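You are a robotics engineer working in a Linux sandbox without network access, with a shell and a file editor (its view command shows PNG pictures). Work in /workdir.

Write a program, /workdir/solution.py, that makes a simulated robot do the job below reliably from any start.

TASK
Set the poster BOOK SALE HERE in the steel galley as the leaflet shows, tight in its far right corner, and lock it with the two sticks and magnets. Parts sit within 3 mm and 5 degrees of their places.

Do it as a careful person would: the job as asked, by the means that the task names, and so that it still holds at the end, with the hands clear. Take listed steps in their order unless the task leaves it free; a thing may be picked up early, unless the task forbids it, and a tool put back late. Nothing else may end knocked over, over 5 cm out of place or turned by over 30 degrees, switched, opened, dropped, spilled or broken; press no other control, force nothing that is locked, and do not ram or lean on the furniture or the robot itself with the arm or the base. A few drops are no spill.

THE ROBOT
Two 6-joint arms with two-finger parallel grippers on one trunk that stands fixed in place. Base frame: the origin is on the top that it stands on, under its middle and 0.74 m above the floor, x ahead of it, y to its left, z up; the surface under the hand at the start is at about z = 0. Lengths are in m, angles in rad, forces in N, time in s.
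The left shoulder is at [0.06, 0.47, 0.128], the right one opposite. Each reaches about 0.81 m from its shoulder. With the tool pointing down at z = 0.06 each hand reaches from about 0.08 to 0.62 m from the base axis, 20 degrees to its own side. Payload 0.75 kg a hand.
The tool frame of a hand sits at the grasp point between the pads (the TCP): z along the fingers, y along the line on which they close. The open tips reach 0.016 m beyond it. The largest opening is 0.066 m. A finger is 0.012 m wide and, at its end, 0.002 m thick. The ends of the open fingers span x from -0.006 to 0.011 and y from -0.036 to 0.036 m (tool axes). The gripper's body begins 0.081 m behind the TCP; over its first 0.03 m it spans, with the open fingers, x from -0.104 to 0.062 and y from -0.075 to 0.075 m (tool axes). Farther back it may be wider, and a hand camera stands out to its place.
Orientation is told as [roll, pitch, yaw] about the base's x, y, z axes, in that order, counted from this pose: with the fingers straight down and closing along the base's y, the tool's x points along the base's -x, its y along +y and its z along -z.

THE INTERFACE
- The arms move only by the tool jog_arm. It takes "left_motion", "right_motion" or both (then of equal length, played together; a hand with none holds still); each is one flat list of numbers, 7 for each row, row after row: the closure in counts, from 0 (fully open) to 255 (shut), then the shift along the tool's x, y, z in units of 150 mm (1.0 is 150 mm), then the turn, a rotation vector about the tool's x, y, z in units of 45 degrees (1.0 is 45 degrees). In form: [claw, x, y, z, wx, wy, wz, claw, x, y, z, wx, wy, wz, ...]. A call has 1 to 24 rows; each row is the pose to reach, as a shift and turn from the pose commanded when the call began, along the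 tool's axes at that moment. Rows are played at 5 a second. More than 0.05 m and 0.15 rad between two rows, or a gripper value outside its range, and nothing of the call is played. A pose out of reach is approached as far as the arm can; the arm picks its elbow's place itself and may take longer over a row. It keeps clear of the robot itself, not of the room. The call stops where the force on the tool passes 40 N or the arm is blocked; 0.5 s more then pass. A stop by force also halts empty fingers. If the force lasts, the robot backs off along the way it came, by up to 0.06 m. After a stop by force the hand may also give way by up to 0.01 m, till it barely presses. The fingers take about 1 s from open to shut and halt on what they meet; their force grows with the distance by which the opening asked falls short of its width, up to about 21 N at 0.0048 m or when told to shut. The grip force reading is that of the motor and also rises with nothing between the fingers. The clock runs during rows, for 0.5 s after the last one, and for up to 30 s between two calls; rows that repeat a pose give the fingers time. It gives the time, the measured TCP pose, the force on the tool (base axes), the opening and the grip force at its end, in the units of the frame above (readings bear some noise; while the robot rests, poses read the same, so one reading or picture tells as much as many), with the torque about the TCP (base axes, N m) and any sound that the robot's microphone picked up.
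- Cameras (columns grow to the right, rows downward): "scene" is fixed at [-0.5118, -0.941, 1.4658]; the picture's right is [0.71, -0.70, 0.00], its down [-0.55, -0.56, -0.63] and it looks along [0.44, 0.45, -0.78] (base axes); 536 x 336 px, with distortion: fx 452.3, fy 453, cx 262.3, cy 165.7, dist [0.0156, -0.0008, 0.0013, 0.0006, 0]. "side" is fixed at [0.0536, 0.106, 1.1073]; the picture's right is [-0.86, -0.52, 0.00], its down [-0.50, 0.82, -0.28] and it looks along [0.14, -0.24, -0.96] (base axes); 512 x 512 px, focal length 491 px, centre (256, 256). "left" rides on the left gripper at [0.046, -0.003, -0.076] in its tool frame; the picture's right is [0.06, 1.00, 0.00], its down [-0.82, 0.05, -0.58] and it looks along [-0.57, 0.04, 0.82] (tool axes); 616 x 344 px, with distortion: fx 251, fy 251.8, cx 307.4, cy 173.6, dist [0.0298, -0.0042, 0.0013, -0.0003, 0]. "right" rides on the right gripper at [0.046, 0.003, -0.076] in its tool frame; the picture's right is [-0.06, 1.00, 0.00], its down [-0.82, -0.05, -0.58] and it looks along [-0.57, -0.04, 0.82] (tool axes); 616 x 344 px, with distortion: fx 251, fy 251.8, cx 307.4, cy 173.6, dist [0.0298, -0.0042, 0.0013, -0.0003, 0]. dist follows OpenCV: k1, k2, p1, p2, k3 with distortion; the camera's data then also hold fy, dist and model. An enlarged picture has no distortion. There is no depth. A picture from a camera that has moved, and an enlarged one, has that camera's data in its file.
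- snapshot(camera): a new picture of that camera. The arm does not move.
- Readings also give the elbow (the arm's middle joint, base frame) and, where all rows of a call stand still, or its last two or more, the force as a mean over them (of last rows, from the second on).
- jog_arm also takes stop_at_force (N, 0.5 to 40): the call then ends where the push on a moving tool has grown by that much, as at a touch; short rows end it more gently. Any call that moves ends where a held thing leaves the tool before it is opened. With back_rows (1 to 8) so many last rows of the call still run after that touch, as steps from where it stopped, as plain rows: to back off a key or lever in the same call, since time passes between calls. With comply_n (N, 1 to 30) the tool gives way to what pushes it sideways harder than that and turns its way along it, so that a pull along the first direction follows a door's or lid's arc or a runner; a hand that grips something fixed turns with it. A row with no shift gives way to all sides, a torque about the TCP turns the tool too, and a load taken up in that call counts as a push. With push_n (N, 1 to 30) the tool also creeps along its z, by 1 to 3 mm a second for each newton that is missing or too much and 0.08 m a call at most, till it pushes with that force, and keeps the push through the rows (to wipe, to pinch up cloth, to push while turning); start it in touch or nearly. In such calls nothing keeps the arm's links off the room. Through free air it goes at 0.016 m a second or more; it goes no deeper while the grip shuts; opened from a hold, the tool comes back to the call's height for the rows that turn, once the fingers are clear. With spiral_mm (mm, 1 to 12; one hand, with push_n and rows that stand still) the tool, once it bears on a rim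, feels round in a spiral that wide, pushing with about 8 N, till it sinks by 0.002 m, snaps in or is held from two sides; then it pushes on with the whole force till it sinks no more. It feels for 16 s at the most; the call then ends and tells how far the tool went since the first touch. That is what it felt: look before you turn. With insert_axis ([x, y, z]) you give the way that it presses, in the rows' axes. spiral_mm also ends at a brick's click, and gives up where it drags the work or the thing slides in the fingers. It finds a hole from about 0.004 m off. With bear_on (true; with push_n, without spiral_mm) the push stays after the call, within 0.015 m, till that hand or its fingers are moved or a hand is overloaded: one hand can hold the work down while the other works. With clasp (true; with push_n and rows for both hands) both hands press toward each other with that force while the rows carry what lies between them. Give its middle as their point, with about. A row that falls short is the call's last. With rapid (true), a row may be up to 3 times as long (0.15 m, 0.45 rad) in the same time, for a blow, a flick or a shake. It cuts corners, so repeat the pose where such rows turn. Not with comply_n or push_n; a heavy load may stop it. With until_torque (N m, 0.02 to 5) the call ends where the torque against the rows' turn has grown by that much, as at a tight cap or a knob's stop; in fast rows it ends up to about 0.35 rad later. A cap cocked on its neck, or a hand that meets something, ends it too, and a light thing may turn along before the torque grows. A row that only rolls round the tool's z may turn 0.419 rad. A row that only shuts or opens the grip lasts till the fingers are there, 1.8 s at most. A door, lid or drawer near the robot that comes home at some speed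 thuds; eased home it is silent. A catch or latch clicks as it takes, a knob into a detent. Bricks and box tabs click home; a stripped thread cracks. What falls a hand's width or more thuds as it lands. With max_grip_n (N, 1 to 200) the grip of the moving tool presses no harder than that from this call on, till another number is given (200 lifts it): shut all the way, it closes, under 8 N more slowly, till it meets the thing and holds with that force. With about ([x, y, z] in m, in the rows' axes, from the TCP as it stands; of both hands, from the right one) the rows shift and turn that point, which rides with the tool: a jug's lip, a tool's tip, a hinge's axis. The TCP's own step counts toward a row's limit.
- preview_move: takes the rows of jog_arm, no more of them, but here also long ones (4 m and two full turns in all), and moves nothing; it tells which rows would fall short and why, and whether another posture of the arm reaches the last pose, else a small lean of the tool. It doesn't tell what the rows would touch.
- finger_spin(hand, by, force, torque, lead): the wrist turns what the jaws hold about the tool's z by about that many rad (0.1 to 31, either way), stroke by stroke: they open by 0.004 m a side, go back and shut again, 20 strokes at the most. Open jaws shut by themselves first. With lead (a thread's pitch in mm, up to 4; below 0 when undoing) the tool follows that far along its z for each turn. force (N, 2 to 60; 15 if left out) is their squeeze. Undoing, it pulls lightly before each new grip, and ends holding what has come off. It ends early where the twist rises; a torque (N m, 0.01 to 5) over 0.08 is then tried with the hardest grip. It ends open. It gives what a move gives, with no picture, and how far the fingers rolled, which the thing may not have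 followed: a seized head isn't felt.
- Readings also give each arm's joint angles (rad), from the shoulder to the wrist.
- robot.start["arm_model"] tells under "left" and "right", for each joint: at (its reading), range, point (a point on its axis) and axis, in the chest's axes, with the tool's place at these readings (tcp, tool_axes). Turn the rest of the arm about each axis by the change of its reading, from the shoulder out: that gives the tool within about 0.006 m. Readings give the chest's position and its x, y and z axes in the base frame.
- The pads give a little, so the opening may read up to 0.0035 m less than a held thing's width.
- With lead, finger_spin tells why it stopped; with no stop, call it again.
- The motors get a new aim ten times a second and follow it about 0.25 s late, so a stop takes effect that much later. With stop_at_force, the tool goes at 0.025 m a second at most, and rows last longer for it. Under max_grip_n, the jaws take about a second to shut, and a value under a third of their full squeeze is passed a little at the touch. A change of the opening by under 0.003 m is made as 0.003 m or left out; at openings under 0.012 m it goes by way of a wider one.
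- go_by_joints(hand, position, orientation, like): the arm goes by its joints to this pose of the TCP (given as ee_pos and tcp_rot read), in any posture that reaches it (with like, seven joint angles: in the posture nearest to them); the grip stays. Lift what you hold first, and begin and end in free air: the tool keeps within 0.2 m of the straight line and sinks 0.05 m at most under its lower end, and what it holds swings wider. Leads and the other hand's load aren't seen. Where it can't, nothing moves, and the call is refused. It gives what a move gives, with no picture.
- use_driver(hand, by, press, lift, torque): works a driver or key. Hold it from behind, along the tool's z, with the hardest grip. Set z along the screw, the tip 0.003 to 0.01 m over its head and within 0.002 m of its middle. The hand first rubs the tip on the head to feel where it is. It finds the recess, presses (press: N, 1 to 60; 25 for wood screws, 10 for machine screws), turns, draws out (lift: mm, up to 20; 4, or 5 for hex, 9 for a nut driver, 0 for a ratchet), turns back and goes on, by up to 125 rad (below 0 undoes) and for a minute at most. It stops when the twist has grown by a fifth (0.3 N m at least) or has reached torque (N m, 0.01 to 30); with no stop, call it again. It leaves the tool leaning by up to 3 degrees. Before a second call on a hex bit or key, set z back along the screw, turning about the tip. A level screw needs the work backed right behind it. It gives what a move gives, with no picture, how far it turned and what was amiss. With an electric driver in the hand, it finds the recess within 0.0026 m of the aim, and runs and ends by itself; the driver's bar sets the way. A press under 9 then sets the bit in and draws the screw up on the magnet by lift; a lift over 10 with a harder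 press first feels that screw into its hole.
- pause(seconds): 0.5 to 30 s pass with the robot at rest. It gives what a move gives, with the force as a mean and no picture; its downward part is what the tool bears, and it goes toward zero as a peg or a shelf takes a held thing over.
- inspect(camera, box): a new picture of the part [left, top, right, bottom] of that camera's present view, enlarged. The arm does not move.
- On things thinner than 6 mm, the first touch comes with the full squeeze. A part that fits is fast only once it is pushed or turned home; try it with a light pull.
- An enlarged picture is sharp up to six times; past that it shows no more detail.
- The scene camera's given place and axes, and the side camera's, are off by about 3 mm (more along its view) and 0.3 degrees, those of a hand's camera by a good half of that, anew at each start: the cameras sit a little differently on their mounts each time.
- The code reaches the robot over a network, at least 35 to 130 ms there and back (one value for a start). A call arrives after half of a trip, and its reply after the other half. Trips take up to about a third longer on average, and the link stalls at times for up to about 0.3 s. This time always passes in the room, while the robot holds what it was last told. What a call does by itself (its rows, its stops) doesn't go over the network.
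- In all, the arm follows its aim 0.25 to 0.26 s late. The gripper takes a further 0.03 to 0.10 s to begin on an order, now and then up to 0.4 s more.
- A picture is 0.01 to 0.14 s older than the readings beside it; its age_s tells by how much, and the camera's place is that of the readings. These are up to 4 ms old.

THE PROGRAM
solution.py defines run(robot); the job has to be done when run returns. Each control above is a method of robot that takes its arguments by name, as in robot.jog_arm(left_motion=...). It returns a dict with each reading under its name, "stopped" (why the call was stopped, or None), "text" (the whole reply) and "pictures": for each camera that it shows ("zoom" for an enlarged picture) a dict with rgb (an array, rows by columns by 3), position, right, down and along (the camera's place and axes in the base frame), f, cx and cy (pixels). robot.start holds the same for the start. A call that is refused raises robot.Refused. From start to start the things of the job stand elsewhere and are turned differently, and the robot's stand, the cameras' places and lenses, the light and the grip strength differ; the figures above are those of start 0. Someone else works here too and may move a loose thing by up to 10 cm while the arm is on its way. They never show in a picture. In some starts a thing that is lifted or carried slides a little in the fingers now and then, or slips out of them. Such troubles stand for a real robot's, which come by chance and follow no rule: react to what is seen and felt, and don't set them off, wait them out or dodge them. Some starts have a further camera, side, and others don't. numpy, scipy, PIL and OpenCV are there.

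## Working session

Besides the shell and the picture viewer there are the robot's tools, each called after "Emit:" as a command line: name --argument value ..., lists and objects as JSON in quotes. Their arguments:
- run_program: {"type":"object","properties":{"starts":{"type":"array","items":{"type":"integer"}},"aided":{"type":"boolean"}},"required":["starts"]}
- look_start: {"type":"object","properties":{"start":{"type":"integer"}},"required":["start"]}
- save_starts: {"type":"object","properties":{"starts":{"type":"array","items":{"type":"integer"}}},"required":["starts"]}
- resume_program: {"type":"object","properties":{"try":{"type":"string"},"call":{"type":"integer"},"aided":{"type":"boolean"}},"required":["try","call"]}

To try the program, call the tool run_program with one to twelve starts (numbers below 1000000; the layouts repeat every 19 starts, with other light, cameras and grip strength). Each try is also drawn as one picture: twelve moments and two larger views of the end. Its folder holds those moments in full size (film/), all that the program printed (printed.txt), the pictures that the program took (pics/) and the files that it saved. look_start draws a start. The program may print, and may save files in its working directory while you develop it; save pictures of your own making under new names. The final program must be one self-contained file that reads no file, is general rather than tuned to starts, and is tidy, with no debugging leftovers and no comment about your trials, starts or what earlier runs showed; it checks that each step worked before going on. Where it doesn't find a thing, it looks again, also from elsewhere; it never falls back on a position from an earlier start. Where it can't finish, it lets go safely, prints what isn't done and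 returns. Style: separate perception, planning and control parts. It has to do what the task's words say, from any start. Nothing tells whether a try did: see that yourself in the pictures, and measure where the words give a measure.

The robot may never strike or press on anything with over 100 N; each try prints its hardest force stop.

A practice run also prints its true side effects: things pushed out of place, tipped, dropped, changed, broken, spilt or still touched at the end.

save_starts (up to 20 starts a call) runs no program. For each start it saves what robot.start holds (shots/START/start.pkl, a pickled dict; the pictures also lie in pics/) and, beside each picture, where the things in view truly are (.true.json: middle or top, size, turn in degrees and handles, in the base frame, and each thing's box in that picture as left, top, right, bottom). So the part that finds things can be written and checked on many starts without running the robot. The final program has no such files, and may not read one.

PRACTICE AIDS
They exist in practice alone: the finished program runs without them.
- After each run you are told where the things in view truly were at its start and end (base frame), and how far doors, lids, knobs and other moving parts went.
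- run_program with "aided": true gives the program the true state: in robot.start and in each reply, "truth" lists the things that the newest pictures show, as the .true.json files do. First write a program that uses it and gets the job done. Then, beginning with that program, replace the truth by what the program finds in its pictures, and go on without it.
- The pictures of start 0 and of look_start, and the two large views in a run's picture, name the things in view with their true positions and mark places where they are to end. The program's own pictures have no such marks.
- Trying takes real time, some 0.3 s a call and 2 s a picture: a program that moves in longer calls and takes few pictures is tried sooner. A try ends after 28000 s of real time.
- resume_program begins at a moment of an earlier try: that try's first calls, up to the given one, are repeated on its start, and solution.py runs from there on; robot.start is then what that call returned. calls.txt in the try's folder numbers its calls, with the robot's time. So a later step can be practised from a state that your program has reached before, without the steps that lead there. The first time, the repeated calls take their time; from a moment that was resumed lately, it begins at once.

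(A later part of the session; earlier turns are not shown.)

View /workdir/runs/002_start5/film.png

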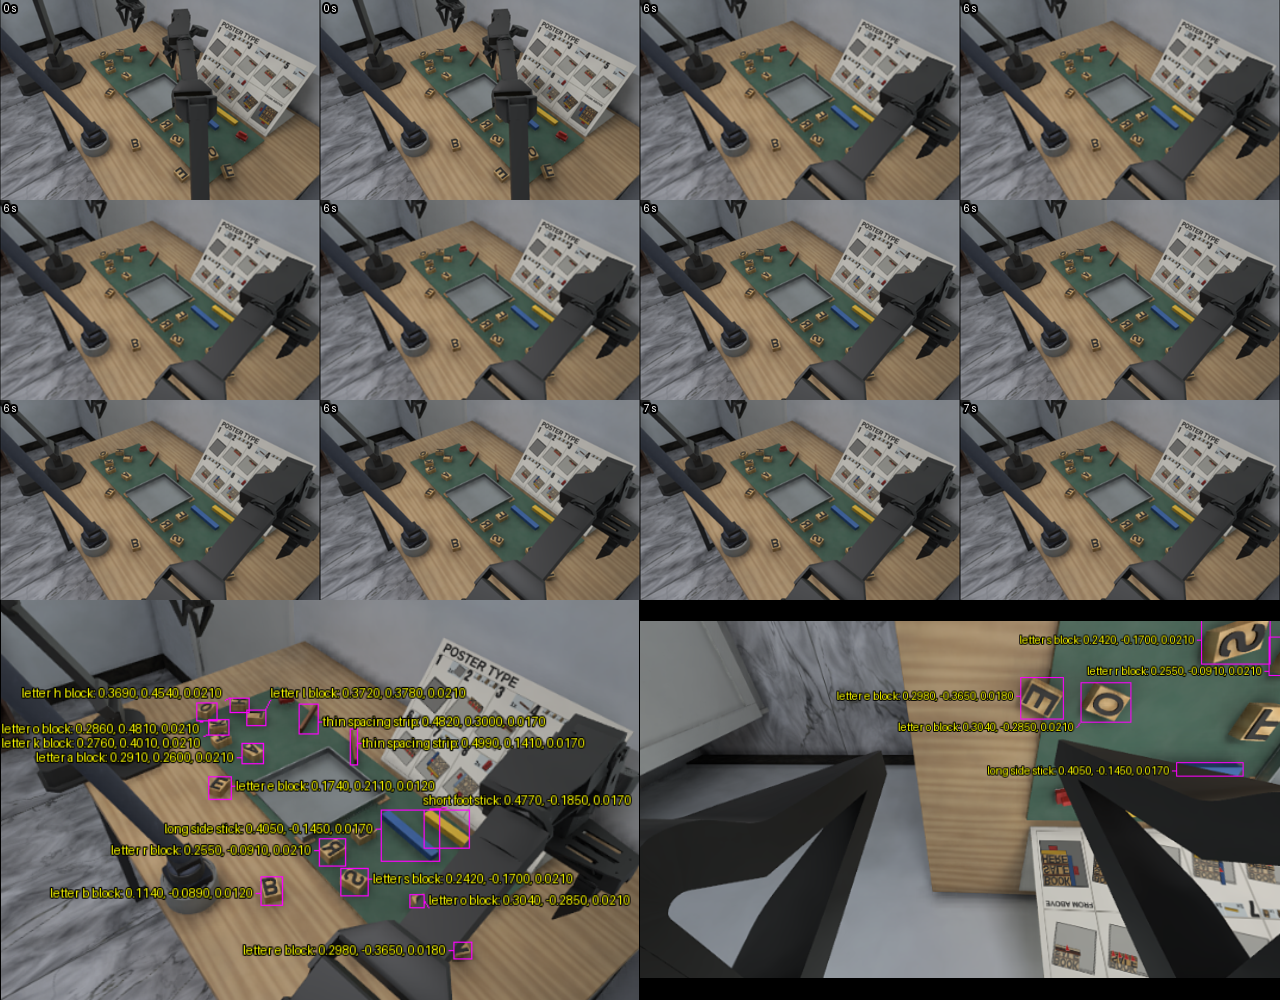

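```bash
cd /workdir; cat > tools.py <<'EOF'
import cv2, numpy as np
def mosaic(ims, cols, out, scale=1.0):
    ims=[cv2.imread(i) if isinstance(i,str) else i for i in ims]
    if scale!=1: ims=[cv2.resize(i,None,fx=scale,fy=scale,interpolation=cv2.INTER_CUBIC if scale>1 else cv2.INTER_AREA) for i in ims]
    H=max(i.shape[0] for i in ims);W=max(i.shape[1] for i in ims)
    rows=(len(ims)+cols-1)//cols
    o=np.zeros((H*rows,W*cols,3),np.uint8)
    for j,i in enumerate(ims):
        if i.ndim==2: i=cv2.cvtColor(i,cv2.COLOR_GRAY2BGR)
        o[(j//cols)*H:(j//cols)*H+i.shape[0],(j%cols)*W:(j%cols)*W+i.shape[1]]=i
    cv2.imwrite(out,o)
EOF
python3 -c "
from tools import *
p='runs/002_start5/pics/'
mosaic([cv2.imread(p+'003_right.png')[::-1,::-1],cv2.imread(p+'005_right.png')[::-1,::-1],p+'010_zoom.png',p+'014_zoom.png'],2,'tmp/a.png',1.4)"
```

```text
(no output)
```

View /workdir/tmp/a.png

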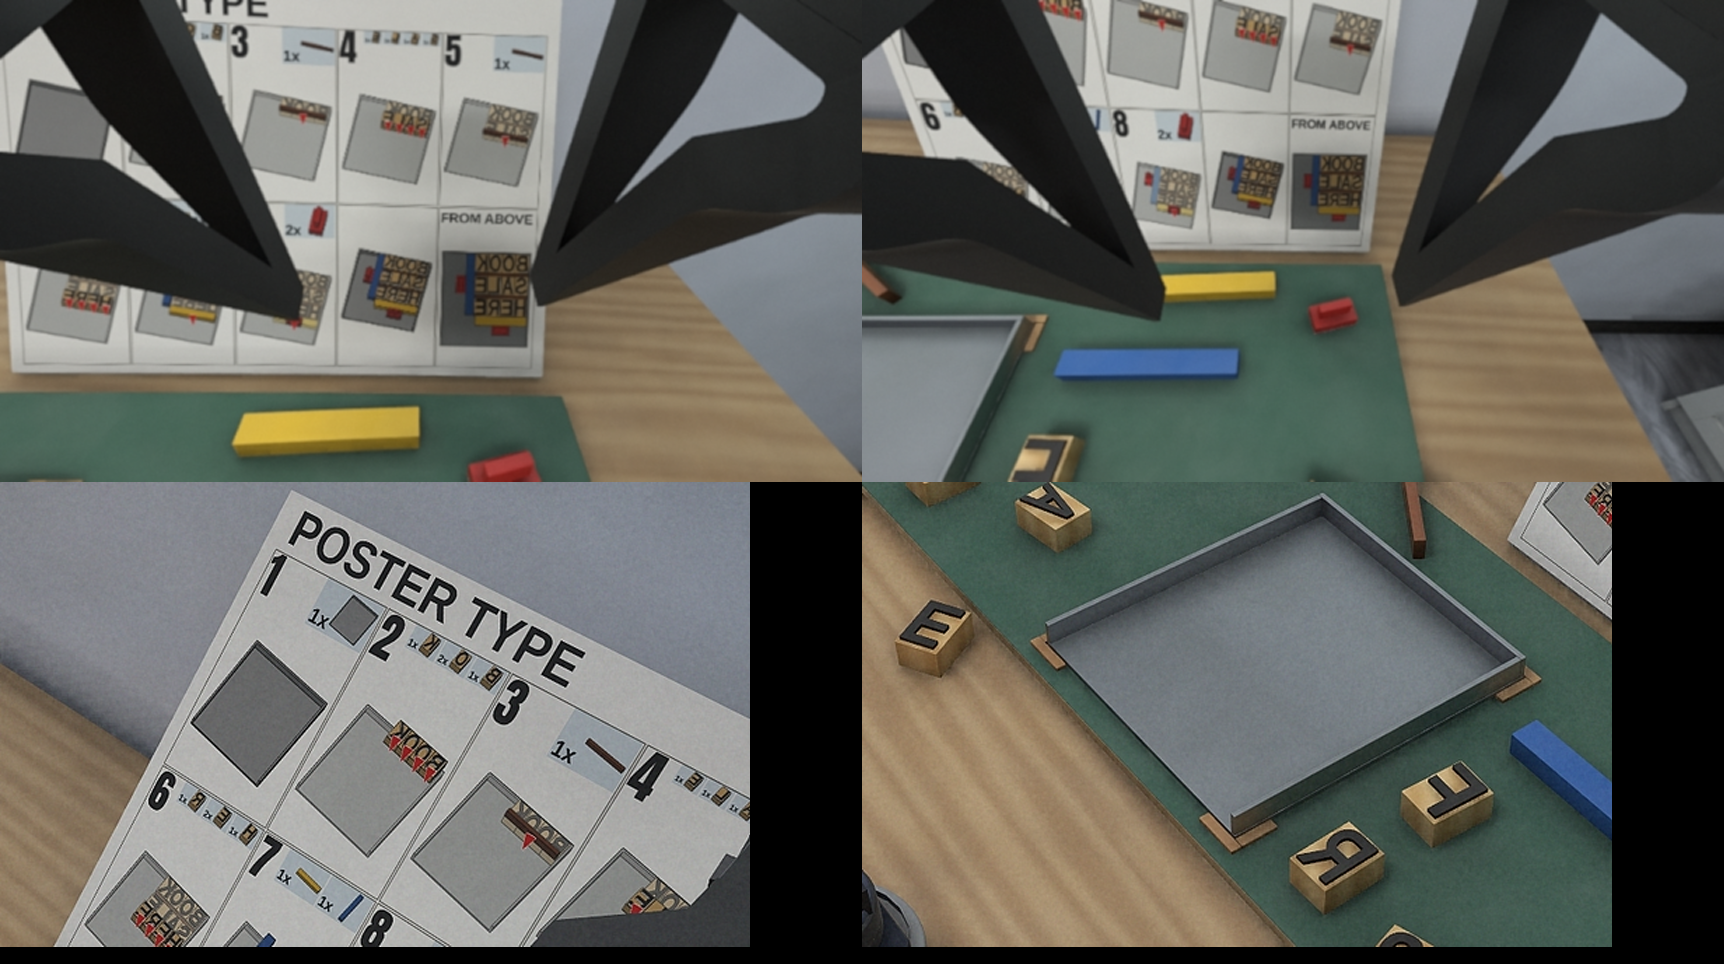

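```bash
cd /workdir; cat > solution.py <<'EOF'
import numpy as np, pickle
from scipy.spatial.transform import Rotation as Rot
R0=np.diag([-1.,1,-1])
def proj(p,X):
    d=np.array(X)-p['position']
    return p['cx']+p['f']*(d@p['right'])/(d@p['along']), p['cy']+p['f']*(d@p['down'])/(d@p['along'])
def run(robot):
    r=robot.go_by_joints(hand='left',position=[0.25,0.40,0.30],orientation=[0,0,0])
    r=robot.go_by_joints(hand='right',position=[0.44,-0.27,0.14],orientation=[0,-0.5,0])
    r=robot.snapshot(camera='right')
    for box in ([230,60,390,150],[230,120,390,210],[230,180,390,270],[230,240,390,330]):
        r=robot.inspect(camera='right',box=box)
    r=robot.go_by_joints(hand='right',position=[0.44,-0.13,0.14],orientation=[0,-0.5,0])
    r=robot.snapshot(camera='right')
    for box in ([230,60,390,150],[230,120,390,210],[230,180,390,270],[230,240,390,330]):
        r=robot.inspect(camera='right',box=box)
    r=robot.go_by_joints(hand='right',position=[0.40,-0.31,0.10],orientation=[0,0.0,0])
    r=robot.snapshot(camera='right')
    r=robot.go_by_joints(hand='right',position=[0.15,-0.65,0.30],orientation=[0,0.0,0])
    r=robot.snapshot(camera='side')
    r=robot.snapshot(camera='scene')
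    for box in ([420,140,510,200],[380,120,470,180],[340,100,430,160],[420,90,510,150],[370,200,460,260],[200,55,290,115]):
        r=robot.inspect(camera='scene',box=box)
EOF
```

```text
(no output)
```

Emit:
run_program --starts '[5]' --aided true

```text
start 5: the program ran to its end; ended at 11 s after 24 calls; force stops 0; side effects: none; picture: runs/003_start5/film.png
truly, at the start (base frame, m): letter b block middle [0.114, -0.089, 0.012], turned 161.0 degrees; letter o block middle [0.286, 0.481, 0.021], turned 119.0 degrees; letter o block middle [0.304, -0.285, 0.021], turned -20.0 degrees; letter k block middle [0.276, 0.401, 0.021], turned -111.0 degrees; thin spacing strip middle [0.499, 0.141, 0.017], turned 56.0 degrees; letter s block middle [0.242, -0.17, 0.021], turned -163.0 degrees; letter a block middle [0.291, 0.26, 0.021], turned -172.0 degrees; letter l block middle [0.372, 0.378, 0.021], turned 47.0 degrees; letter e block middle [0.174, 0.211, 0.012], turned 120.0 degrees; thin spacing strip middle [0.482, 0.3, 0.017], turned 34.0 degrees; letter h block middle [0.369, 0.454, 0.021], turned -133.0 degrees; letter e block middle [0.17, -0.279, 0.012], turned 2.0 degrees; letter r block middle [0.255, -0.091, 0.021], turned -88.0 degrees; letter e block middle [0.298, -0.365, 0.018], turned 158.0 degrees; long side stick middle [0.405, -0.145, 0.017], turned -90.0 degrees; short foot stick middle [0.477, -0.185, 0.017], turned -87.0 degrees
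truly, at the end (base frame, m): letter b block middle [0.114, -0.089, 0.012], turned 161.0 degrees; letter o block middle [0.286, 0.481, 0.021], turned 119.0 degrees; letter o block middle [0.304, -0.285, 0.021], turned -20.0 degrees; letter k block middle [0.276, 0.401, 0.021], turned -111.0 degrees; thin spacing strip middle [0.499, 0.141, 0.017], turned 56.0 degrees; letter s block middle [0.242, -0.17, 0.021], turned -163.0 degrees; letter a block middle [0.291, 0.26, 0.021], turned -172.0 degrees; letter l block middle [0.372, 0.378, 0.021], turned 47.0 degrees; letter e block middle [0.174, 0.211, 0.012], turned 120.0 degrees; thin spacing strip middle [0.482, 0.3, 0.017], turned 34.0 degrees; letter h block middle [0.369, 0.454, 0.021], turned -133.0 degrees; letter e block middle [0.17, -0.279, 0.012], turned 2.0 degrees; letter r block middle [0.255, -0.091, 0.021], turned -88.0 degrees; letter e block middle [0.298, -0.365, 0.018], turned 158.0 degrees; long side stick middle [0.405, -0.145, 0.017], turned -90.0 degrees; short foot stick middle [0.477, -0.185, 0.017], turned -87.0 degrees
```

```bash
cd /workdir; ls runs/003_start5/pics/*.png; python3 -c "
from tools import *
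import glob
p=sorted(glob.glob('runs/003_start5/pics/*.png'))[4:]
mosaic([cv2.imread(i)[::-1,::-1] for i in p[:11]],3,'tmp/a.png',1.0)
mosaic([cv2.imread(i) for i in p[13:]],3,'tmp/b.png',1.1)"
```

```text
runs/003_start5/pics/000_left.png
runs/003_start5/pics/000_right.png
runs/003_start5/pics/000_scene.png
runs/003_start5/pics/000_side.png
runs/003_start5/pics/003_right.png
runs/003_start5/pics/004_zoom.png
runs/003_start5/pics/005_zoom.png
runs/003_start5/pics/006_zoom.png
runs/003_start5/pics/007_zoom.png
runs/003_start5/pics/010_right.png
runs/003_start5/pics/011_zoom.png
runs/003_start5/pics/012_zoom.png
runs/003_start5/pics/013_zoom.png
runs/003_start5/pics/014_zoom.png
runs/003_start5/pics/016_right.png
runs/003_start5/pics/018_side.png
runs/003_start5/pics/019_scene.png
runs/003_start5/pics/020_zoom.png
runs/003_start5/pics/021_zoom.png
runs/003_start5/pics/022_zoom.png
runs/003_start5/pics/023_zoom.png
runs/003_start5/pics/024_zoom.png
runs/003_start5/pics/025_zoom.png
```

View /workdir/tmp/a.png

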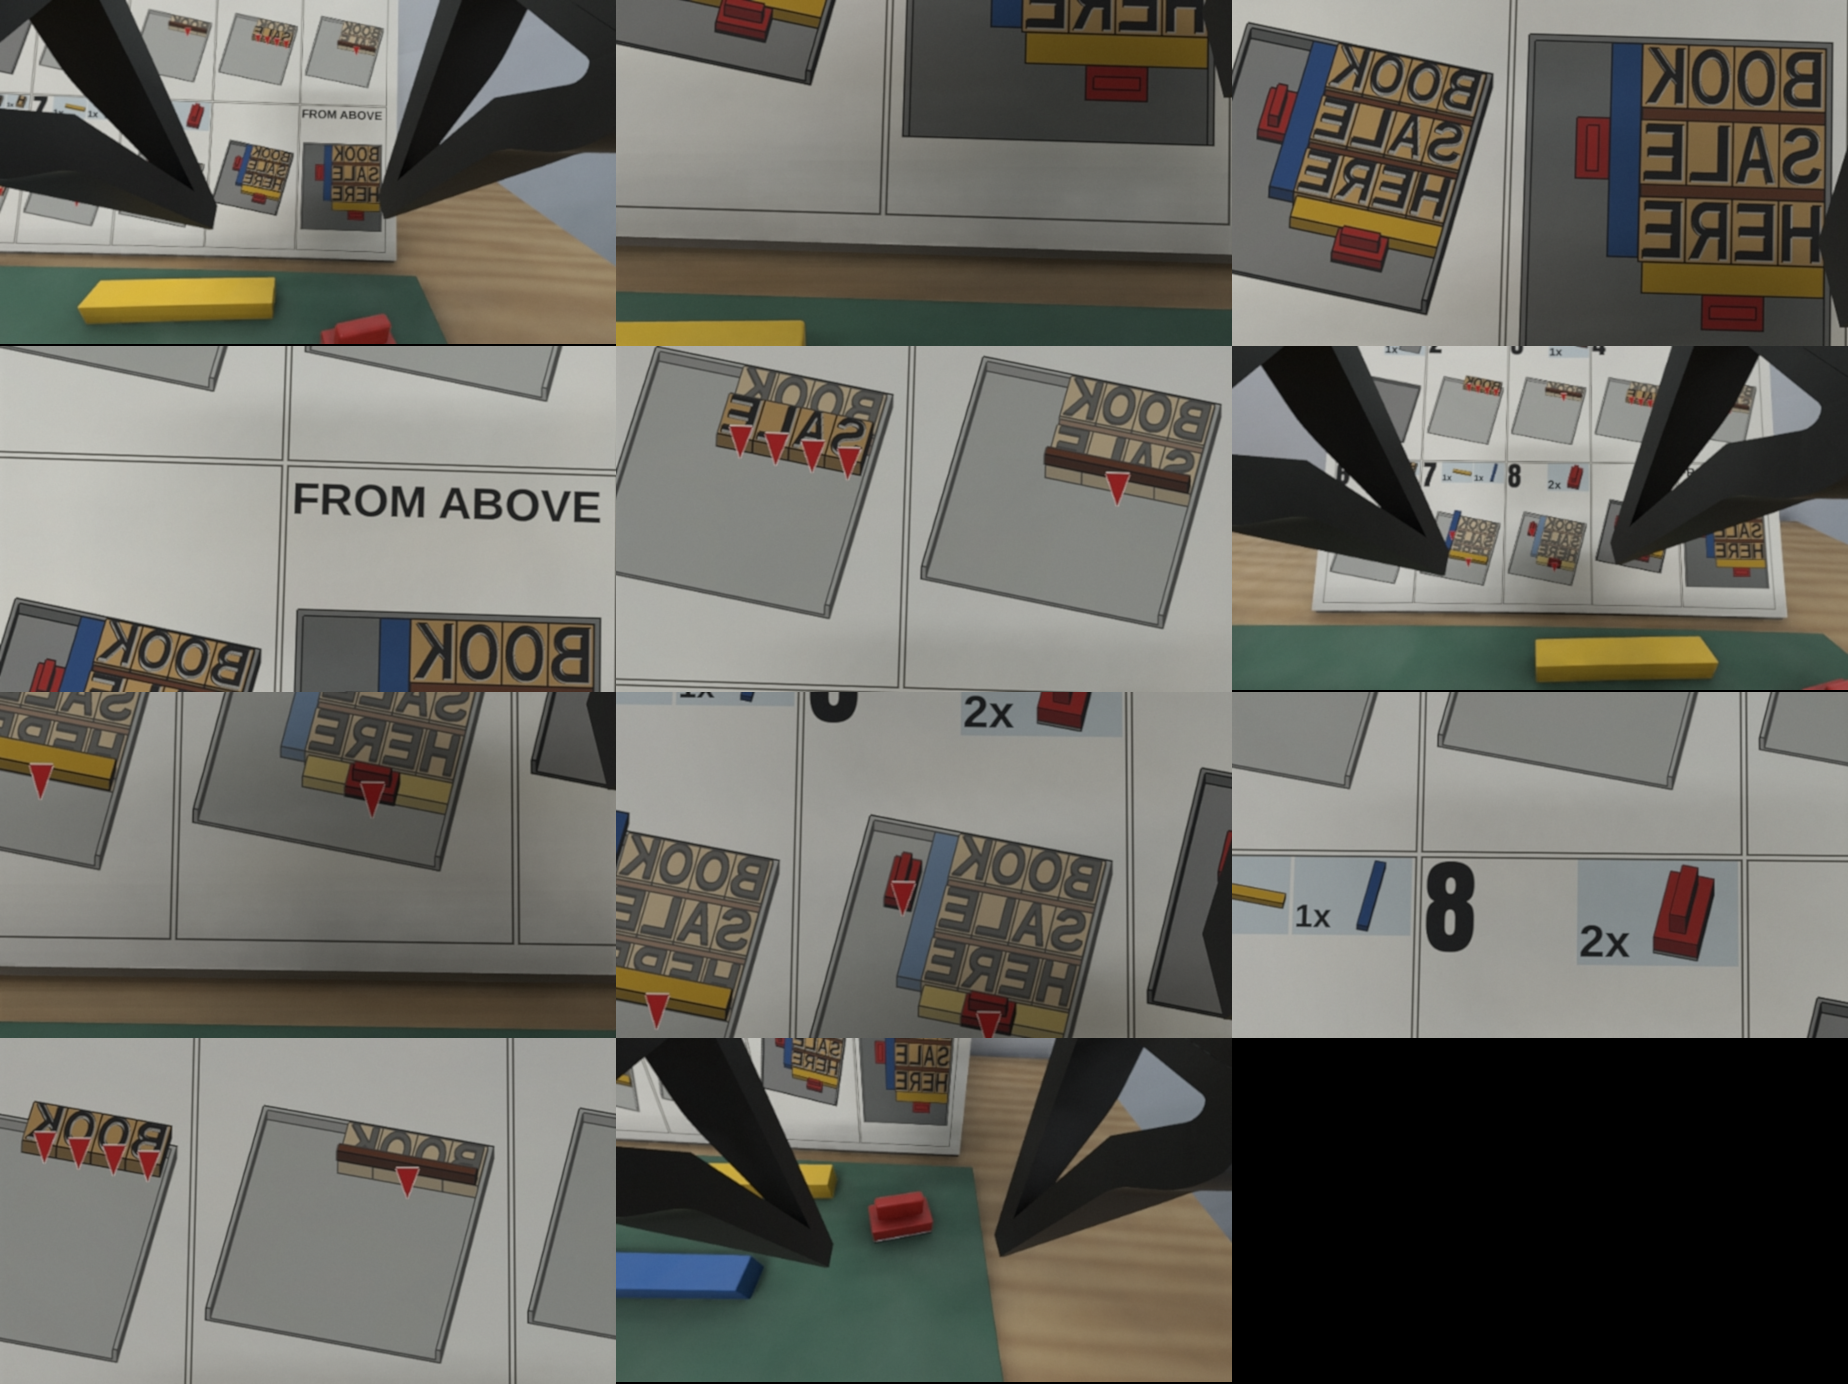

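View /workdir/tmp/b.png

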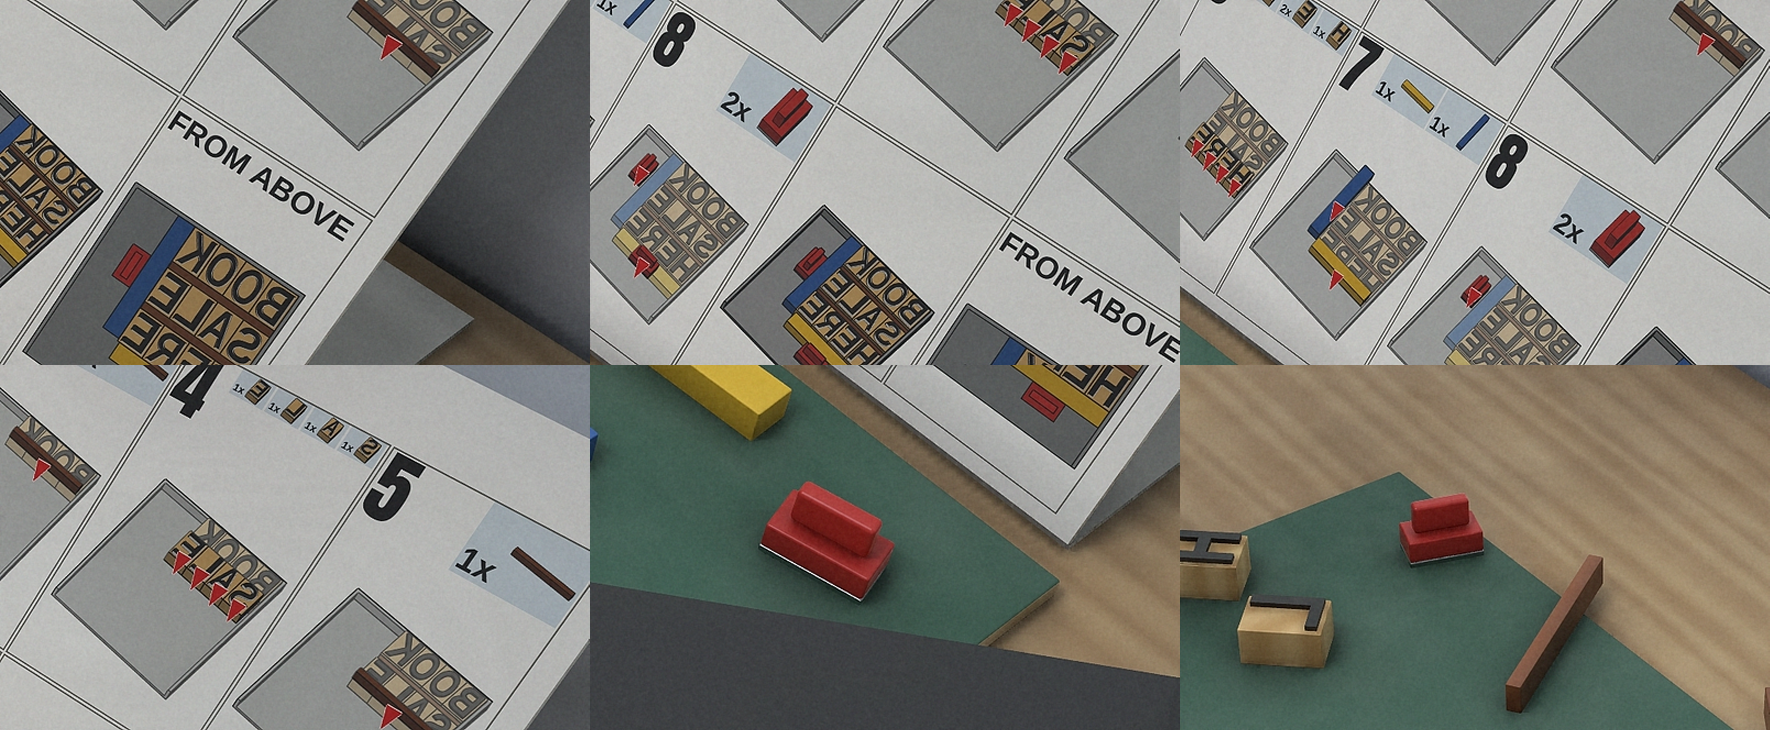

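```bash
cd /workdir; python3 -c "
import json,glob
for s in range(19):
    t=json.load(open(f'shots/{s}/pics/000_side.true.json'))['things']
    print(s,len(t),' | '.join(f\"{x['name'].replace('letter ','').replace(' block','').replace('thin spacing ','').replace(' side stick','').replace(' foot stick','')} {x['centre'][0]*1000:.0f},{x['centre'][1]*1000:.0f}\"+(f\" T{x['tilt']} z{x['centre'][2]*1000:.0f}\" if x['tilt'] else '')+(f\" y{x['yaw']:.0f}\" if 'block' not in x['name'] else '') for x in t))
"
python3 -c "
from tools import *
mosaic([f'shots/{s}/pics/000_side.png' for s in range(1,13)],4,'tmp/a.png',0.95)"
```

```text
0 16 b 214,-514 T17 z18 | o 165,277 | o 486,-431 | k 255,134 | strip 492,1 y-72 | s 170,-230 | a 397,342 T19 z19 | l 316,163 | e 176,31 | strip 449,177 y-172 | h 496,228 | e 229,-432 | r 236,-230 | e 379,-514 T25 z18 | long 405,-295 y-90 | short 492,-257 y-89
1 16 b 137,-113 | o 166,276 | o 339,-396 | k 199,375 T16 z18 | strip 405,165 y-90 | s 256,-238 | a 336,212 | l 365,360 | e 238,135 | strip 500,151 y-99 | h 357,273 | e 186,-317 T13 z16 | r 271,-171 | e 427,-416 | long 405,-245 y-90 | short 460,-245 y-90
2 16 b 215,-276 | o 217,417 | o 358,-211 | k 89,213 | strip 383,352 y-160 | s 275,-147 | a 508,233 | l 514,170 T20 z20 | e 254,203 | strip 440,433 y176 | h 325,478 | e 163,76 | r 195,-101 T14 z17 | e 463,-349 | long 405,-145 y-90 | short 460,-131 y-111
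3 16 b 218,-307 | o 217,395 T27 z17 | o 312,-283 | k 146,-87 | strip 481,20 y79 | s 255,-254 | a 322,347 | l 386,342 | e 282,113 | strip 505,344 y-51 | h 500,124 | e 127,-191 | r 218,-193 | e 346,-350 | long 385,-219 y-93 | short 468,-334 y-101
4 16 b 260,-400 | o 171,363 | o 333,-254 | k 248,313 | strip 516,235 T11 z16 y131 | s 255,-254 | a 506,104 | l 324,302 | e 176,6 | strip 468,336 y-173 | h 317,198 | e 165,-285 | r 213,-200 | e 308,-339 | long 405,-245 y-90 | short 492,-276 y89
5 16 b 114,-89 | o 286,481 | o 304,-285 | k 276,401 | strip 499,141 y56 | s 242,-170 | a 291,260 | l 372,378 | e 174,211 | strip 482,300 y34 | h 369,454 | e 170,-279 | r 255,-91 | e 298,-365 T16 z18 | long 405,-145 y-90 | short 477,-185 y-87
6 16 b 279,-430 | o 212,175 | o 344,-405 | k 174,384 | strip 355,171 y25 | s 236,-245 | a 304,380 | l 385,282 | e 173,60 | strip 500,110 y-5 | h 506,163 | e 212,-382 | r 172,-250 | e 326,-277 | long 405,-245 y-90 | short 453,-268 y96
7 16 b 169,-361 | o 244,443 | o 333,-154 | k 140,83 | strip 490,47 y-105 | s 248,-196 | a 400,294 | l 379,385 | e 193,245 T13 z17 | strip 518,283 T11 z16 y129 | h 508,383 | e 184,-247 | r 199,-99 T17 z18 | e 371,-304 | long 405,-145 y-90 | short 460,-145 y-90
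8 16 b 169,-297 | o 222,458 | o 333,-154 | k 286,269 | strip 521,212 y-89 | s 255,-154 | a 386,404 | l 423,225 | e 169,128 | strip 379,462 y-168 | h 493,436 | e 228,-230 | r 172,-111 | e 333,-259 | long 405,-145 y-90 | short 445,-121 y86
9 16 b 201,-408 T21 z18 | o 106,72 | o 332,-275 | k 177,314 | strip 297,224 y-88 | s 175,-182 | a 488,-43 | l 387,366 | e 188,147 T14 z16 | strip 518,175 T9 z16 y-32 | h 352,165 | e 169,-300 | r 237,-220 | e 376,-459 T20 z20 | long 392,-283 y-87 | short 460,-245 y-90
10 16 b 116,-200 | o 233,185 | o 320,-289 | k 174,330 | strip 427,347 y19 | s 241,-257 | a 300,354 | l 348,133 | e 171,91 | strip 448,213 y-149 | h 487,123 | e 222,-446 | r 198,-191 T15 z18 | e 284,-451 | long 405,-245 y-90 | short 447,-312 y86
11 16 b 223,-340 | o 268,389 | o 306,-258 | k 196,336 T24 z17 | strip 310,405 y-86 | s 180,-128 | a 494,163 | l 367,378 | e 229,154 | strip 518,84 T8 z16 y-25 | h 503,310 | e 222,-414 T16 z18 | r 241,-207 | e 447,-369 | long 405,-195 y-90 | short 460,-195 y-90
12 16 b 226,-365 T17 z18 | o 262,291 | o 289,-283 | k 165,318 | strip 500,286 y-108 | s 173,-89 | a 518,131 T20 z18 | l 399,472 | e 181,212 | strip 450,265 y-90 | h 400,411 | e 166,15 | r 234,-122 | e 371,-260 | long 405,-145 y-90 | short 466,-260 y-64
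13 16 b 191,-353 T19 z16 | o 258,359 | o 322,-315 | k 169,270 | strip 467,199 y-156 | s 175,-281 | a 508,306 | l 408,276 | e 200,120 T16 z18 | strip 496,80 y-64 | h 312,307 | e 141,-69 | r 266,-166 | e 487,-427 | long 405,-245 y-90 | short 482,-226 y-81
14 16 b 199,-431 T17 z18 | o 227,363 | o 444,-450 | k 169,224 | strip 405,165 y-90 | s 255,-197 | a 453,233 | l 337,206 | e 200,142 T29 z17 | strip 480,123 y-23 | h 337,104 | e 191,-349 T12 z17 | r 176,-286 | e 299,-260 | long 405,-245 y-90 | short 460,-245 y-90
15 16 b 250,-344 | o 140,97 | o 331,-350 | k 171,261 | strip 370,309 y-179 | s 237,-275 | a 333,269 | l 500,104 | e 255,121 | strip 514,201 T9 z16 y-147 | h 293,197 | e 167,-351 | r 194,-189 T14 z17 | e 392,-468 T17 z17 | long 405,-245 y-90 | short 458,-274 y79
16 16 b 175,-393 | o 169,299 | o 441,-403 | k 238,140 | strip 511,272 T9 z17 y-160 | s 266,-347 | a 486,-36 | l 356,86 | e 173,86 | strip 481,101 y-100 | h 391,330 | e 188,-116 T21 z16 | r 179,-296 | e 362,-526 T12 z17 | long 425,-297 y-92 | short 487,-267 y74
17 16 b 174,-334 | o 166,363 | o 388,-348 | k 175,210 | strip 517,138 T9 z16 y-35 | s 255,-254 | a 333,393 T18 z19 | l 367,276 | e 186,128 T13 z16 | strip 494,-15 y72 | h 387,111 | e 254,-397 | r 175,-190 | e 443,-401 | long 405,-245 y-90 | short 481,-157 y75
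18 16 b 168,-315 | o 277,348 | o 358,-267 | k 56,92 | strip 405,165 y-90 | s 192,-235 | a 488,1 | l 495,293 | e 182,20 | strip 499,155 y62 | h 333,121 | e 132,-80 | r 255,-191 | e 395,-365 | long 405,-245 y-90 | short 480,-339 y-69
```

View /workdir/tmp/a.png

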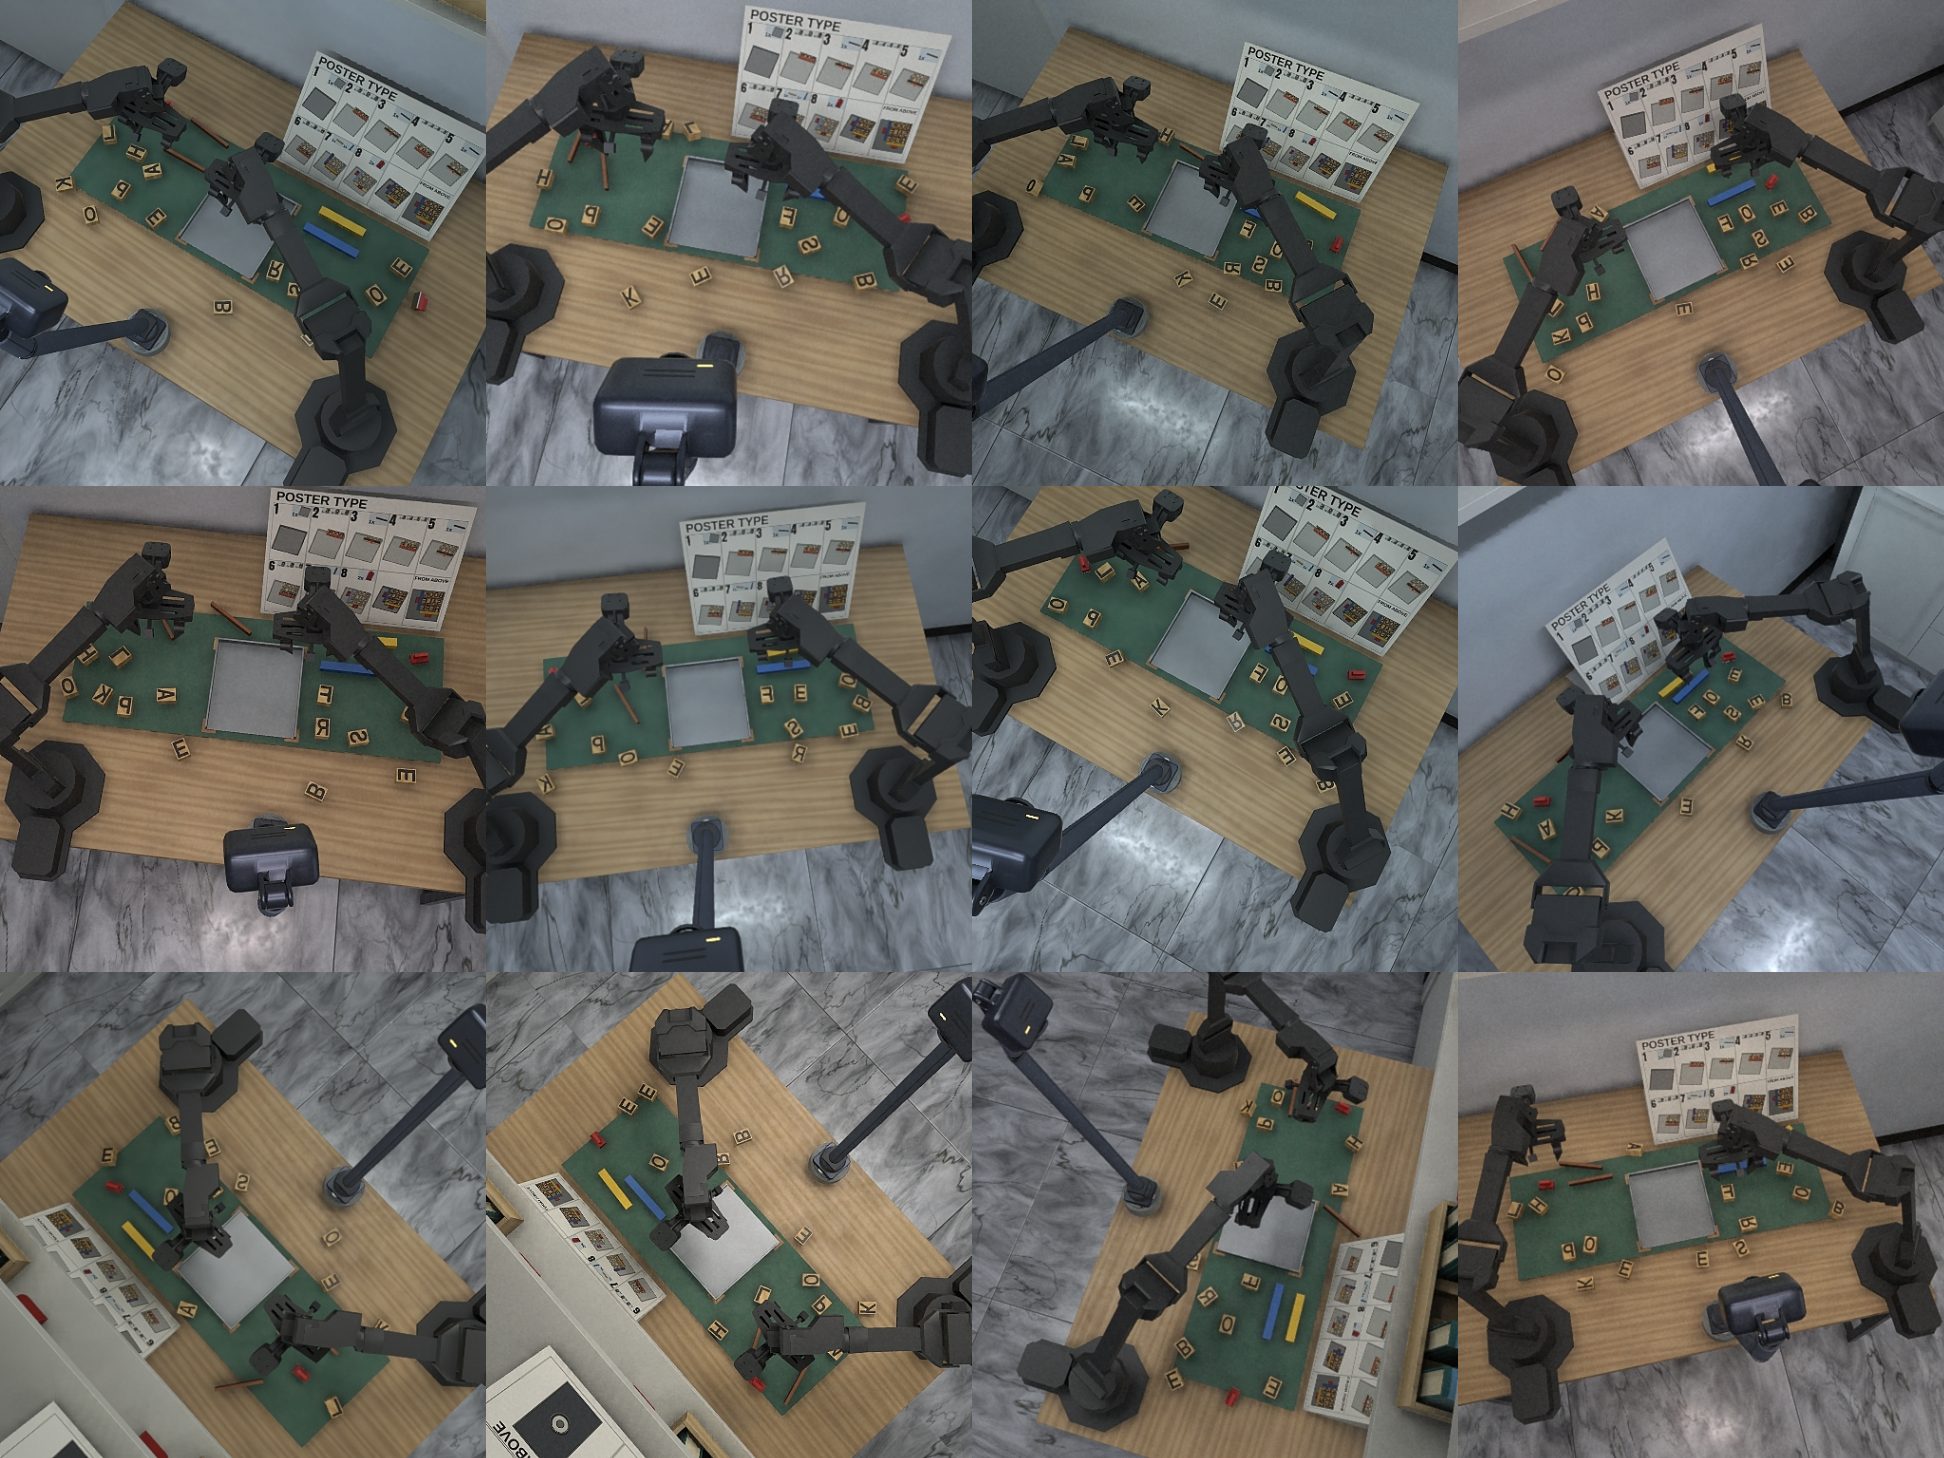

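```bash
cd /workdir; cat > solution.py <<'EOF'
import numpy as np, pickle, time
from scipy.spatial.transform import Rotation as Rot
R0=np.diag([-1.,1,-1])
def rotm(rpy): return Rot.from_euler('xyz',rpy).as_matrix()@R0
def rpy(R): return Rot.from_matrix(R@R0).as_euler('xyz')
class A:
    def __init__(s,robot,hand,log): s.r=robot;s.h=hand;s.log=log;s.claw=0
    def rec(s,r,kind):
        s.log.append(dict(hand=s.h,kind=kind,p=s.p.copy(),R=s.R.copy(),r={k:v for k,v in r.items() if k not in('pictures','truth','text')},wall=time.time()))
    def go(s,p,o):
        r=s.r.go_by_joints(hand=s.h,position=list(p),orientation=list(o)); s.p=np.array(p,float); s.R=rotm(o); s.rec(r,'go'); return r
    def jog(s,p,R=None,step=0.02,hold=0,**kw):
        p=np.array(p,float); R=s.R if R is None else R
        d=s.R.T@(p-s.p); w=Rot.from_matrix(s.R.T@R).as_rotvec()
        n=int(max(1,np.ceil(np.linalg.norm(d)/step),np.ceil(np.linalg.norm(w)/0.12)))
        rows=[]
        for i in list(range(1,n+1))+[n]*hold: rows+=[s.claw,*(d*i/n/0.15),*(w*i/n/(np.pi/4))]
        r=s.r.jog_arm(**{s.h+'_motion':[float(x) for x in rows]},**kw); s.p=p; s.R=R; s.rec(r,'jog'); return r
def run(robot):
    log=[]
    L=A(robot,'left',log);Rr=A(robot,'right',log)
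    L.go([0.25,0.45,0.3],[0,0,0])
    Rr.go([0.38,-0.08,0.12],[0,0,0])
    t=time.time()
    r=Rr.jog([0.38,-0.08,0.08]); print(r['text'], r.keys(), r.get('pictures',{}).keys(), time.time()-t)
    for k in range(3):
        r=robot.pause(seconds=1.0); Rr.rec(r,'pause'); print(r['right_ee_pos'],r['right_joint angles'])
    for ax in range(3):
        for sg in (1,-1,-1,1):
            for k in range(4):
                p=Rr.p.copy(); p[ax]+=sg*0.003
                r=Rr.jog(p); print(np.round(p,4),r['right_ee_pos'],r['right_tcp_rot'],r['right_joint angles'],r['right_ft_force'],r['t'],round(time.time()-t,1))
    pickle.dump((log,robot.start['arm_model']),open('log.pkl','wb'))
EOF
```

```text
(no output)
```

Emit:
run_program --starts '[1]'

```text
start 1: the program ran to its end; ended at 47 s after 54 calls; force stops 0; side effects: none; picture: runs/004_start1/film.png
truly, at the start (base frame, m): letter b block middle [0.137, -0.113, 0.012], turned 33.0 degrees; letter o block middle [0.166, 0.276, 0.012], turned 139.0 degrees; letter o block middle [0.339, -0.396, 0.021], turned -25.0 degrees; letter k block middle [0.199, 0.375, 0.018], turned 41.0 degrees; thin spacing strip middle [0.405, 0.165, 0.017], turned -90.0 degrees; letter s block middle [0.256, -0.238, 0.021], turned 22.0 degrees; letter a block middle [0.336, 0.212, 0.021], turned 45.0 degrees; letter l block middle [0.365, 0.36, 0.021], turned -50.0 degrees; letter e block middle [0.238, 0.135, 0.021], turned 75.0 degrees; thin spacing strip middle [0.5, 0.151, 0.017], turned -99.0 degrees; letter h block middle [0.357, 0.273, 0.021], turned 7.0 degrees; letter e block middle [0.186, -0.317, 0.016], turned -107.0 degrees; letter r block middle [0.271, -0.171, 0.021], turned 103.0 degrees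; letter e block middle [0.427, -0.416, 0.021], turned 171.0 degrees; long side stick middle [0.405, -0.245, 0.017], turned -90.0 degrees; short foot stick middle [0.46, -0.245, 0.017], turned -90.0 degrees
truly, at the end (base frame, m): letter b block middle [0.137, -0.113, 0.012], turned 33.0 degrees; letter o block middle [0.166, 0.276, 0.012], turned 139.0 degrees; letter o block middle [0.339, -0.396, 0.021], turned -25.0 degrees; letter k block middle [0.199, 0.375, 0.018], turned 41.0 degrees; thin spacing strip middle [0.405, 0.165, 0.017], turned -90.0 degrees; letter s block middle [0.256, -0.238, 0.021], turned 22.0 degrees; letter a block middle [0.336, 0.212, 0.021], turned 45.0 degrees; letter l block middle [0.365, 0.36, 0.021], turned -50.0 degrees; letter e block middle [0.238, 0.135, 0.021], turned 75.0 degrees; thin spacing strip middle [0.5, 0.151, 0.017], turned -99.0 degrees; letter h block middle [0.357, 0.273, 0.021], turned 7.0 degrees; letter e block middle [0.186, -0.317, 0.016], turned -107.0 degrees; letter r block middle [0.271, -0.171, 0.021], turned 103.0 degrees; letter e block middle [0.427, -0.416, 0.021], turned 171.0 degrees; long side stick middle [0.405, -0.245, 0.017], turned -90.0 degrees; short foot stick middle [0.46, -0.245, 0.017], turned -90.0 degrees
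[-7.3, -8.9, -3.6] 33.3 40.1
[ 0.38 -0.08  0.08] [0.3787, -0.0834, 0.0696] [-0.016, 0.015, 0.002] [0.881, 0.585, 0.0, 1.243, 0.002, 1.337, 0.878] [-9.7, -11.8, -2.7] 34.1 41.5
[ 0.38  -0.08   0.083] [0.3783, -0.0833, 0.0715] [-0.019, 0.017, 0.002] [0.881, 0.585, 0.0, 1.236, 0.002, 1.347, 0.878] [-8.5, -12.1, -3.9] 34.9 42.5
[ 0.38  -0.08   0.086] [0.3779, -0.0835, 0.073] [-0.021, 0.02, 0.002] [0.881, 0.585, 0.0, 1.23, 0.002, 1.356, 0.88] [-7.7, -9.3, -3.6] 35.7 43.5
[ 0.38  -0.08   0.089] [0.3781, -0.0828, 0.0753] [-0.021, 0.02, 0.002] [0.881, 0.585, 0.0, 1.222, 0.002, 1.365, 0.88] [-7.2, -10.7, -3.6] 36.5 44.4
[ 0.38  -0.08   0.092] [0.378, -0.0828, 0.0766] [-0.023, 0.021, 0.002] [0.881, 0.585, 0.0, 1.218, 0.002, 1.372, 0.88] [-6.8, -8.6, -3.9] 37.2 45.4
[ 0.38  -0.08   0.089] [0.3781, -0.0823, 0.0768] [-0.021, 0.021, 0.002] [0.883, 0.585, 0.0, 1.216, 0.002, 1.37, 0.88] [1.3, -0.3, 0.3] 38.0 46.3
[ 0.38  -0.08   0.086] [0.3793, -0.0812, 0.0765] [-0.016, 0.014, 0.002] [0.883, 0.585, 0.0, 1.218, 0.002, 1.36, 0.88] [6.1, 8.8, 2.9] 38.8 47.3
[ 0.38  -0.08   0.083] [0.3788, -0.0814, 0.0744] [-0.014, 0.014, 0.002] [0.883, 0.585, 0.0, 1.225, 0.002, 1.353, 0.88] [4.8, 5.4, 4.3] 39.6 48.6
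[ 0.38 -0.08  0.08] [0.3793, -0.0811, 0.0733] [-0.012, 0.012, 0.002] [0.883, 0.585, 0.0, 1.229, 0.002, 1.346, 0.88] [3.5, 6.5, 4.8] 40.4 49.5
[ 0.38  -0.08   0.077] [0.379, -0.0812, 0.071] [-0.01, 0.011, 0.002] [0.883, 0.585, 0.0, 1.237, 0.002, 1.335, 0.88] [5.2, 5.8, 3.9] 41.2 50.5
[ 0.38  -0.08   0.074] [0.3792, -0.0815, 0.0687] [-0.009, 0.009, 0.002] [0.883, 0.585, 0.0, 1.244, 0.002, 1.325, 0.88] [4.1, 4.9, 4.0] 42.0 51.6
[ 0.38  -0.08   0.071] [0.3797, -0.0807, 0.0682] [-0.005, 0.007, 0.001] [0.883, 0.586, 0.0, 1.244, 0.002, 1.319, 0.88] [2.6, 2.5, 4.9] 42.8 52.6
[ 0.38  -0.08   0.068] [0.3799, -0.0804, 0.0657] [-0.005, 0.005, 0.002] [0.883, 0.588, 0.0, 1.248, 0.002, 1.312, 0.88] [2.1, 2.3, 4.6] 43.6 53.5
[ 0.38  -0.08   0.071] [0.3797, -0.0805, 0.0653] [-0.005, 0.007, 0.002] [0.883, 0.588, 0.0, 1.25, 0.002, 1.311, 0.88] [2.4, 3.5, 3.2] 44.4 54.4
[ 0.38  -0.08   0.074] [0.3784, -0.0821, 0.0653] [-0.014, 0.012, 0.002] [0.883, 0.59, 0.0, 1.25, 0.002, 1.321, 0.88] [-5.4, -6.8, -2.0] 45.3 55.9
[ 0.38  -0.08   0.077] [0.3776, -0.0831, 0.0656] [-0.017, 0.018, 0.002] [0.883, 0.59, 0.0, 1.248, 0.002, 1.33, 0.88] [-8.6, -10.6, -4.1] 46.1 56.9
[ 0.38 -0.08  0.08] [0.3772, -0.0834, 0.0661] [-0.021, 0.019, 0.001] [0.883, 0.59, 0.0, 1.246, 0.002, 1.335, 0.88] [-7.8, -9.8, -4.5] 46.9 57.9
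```

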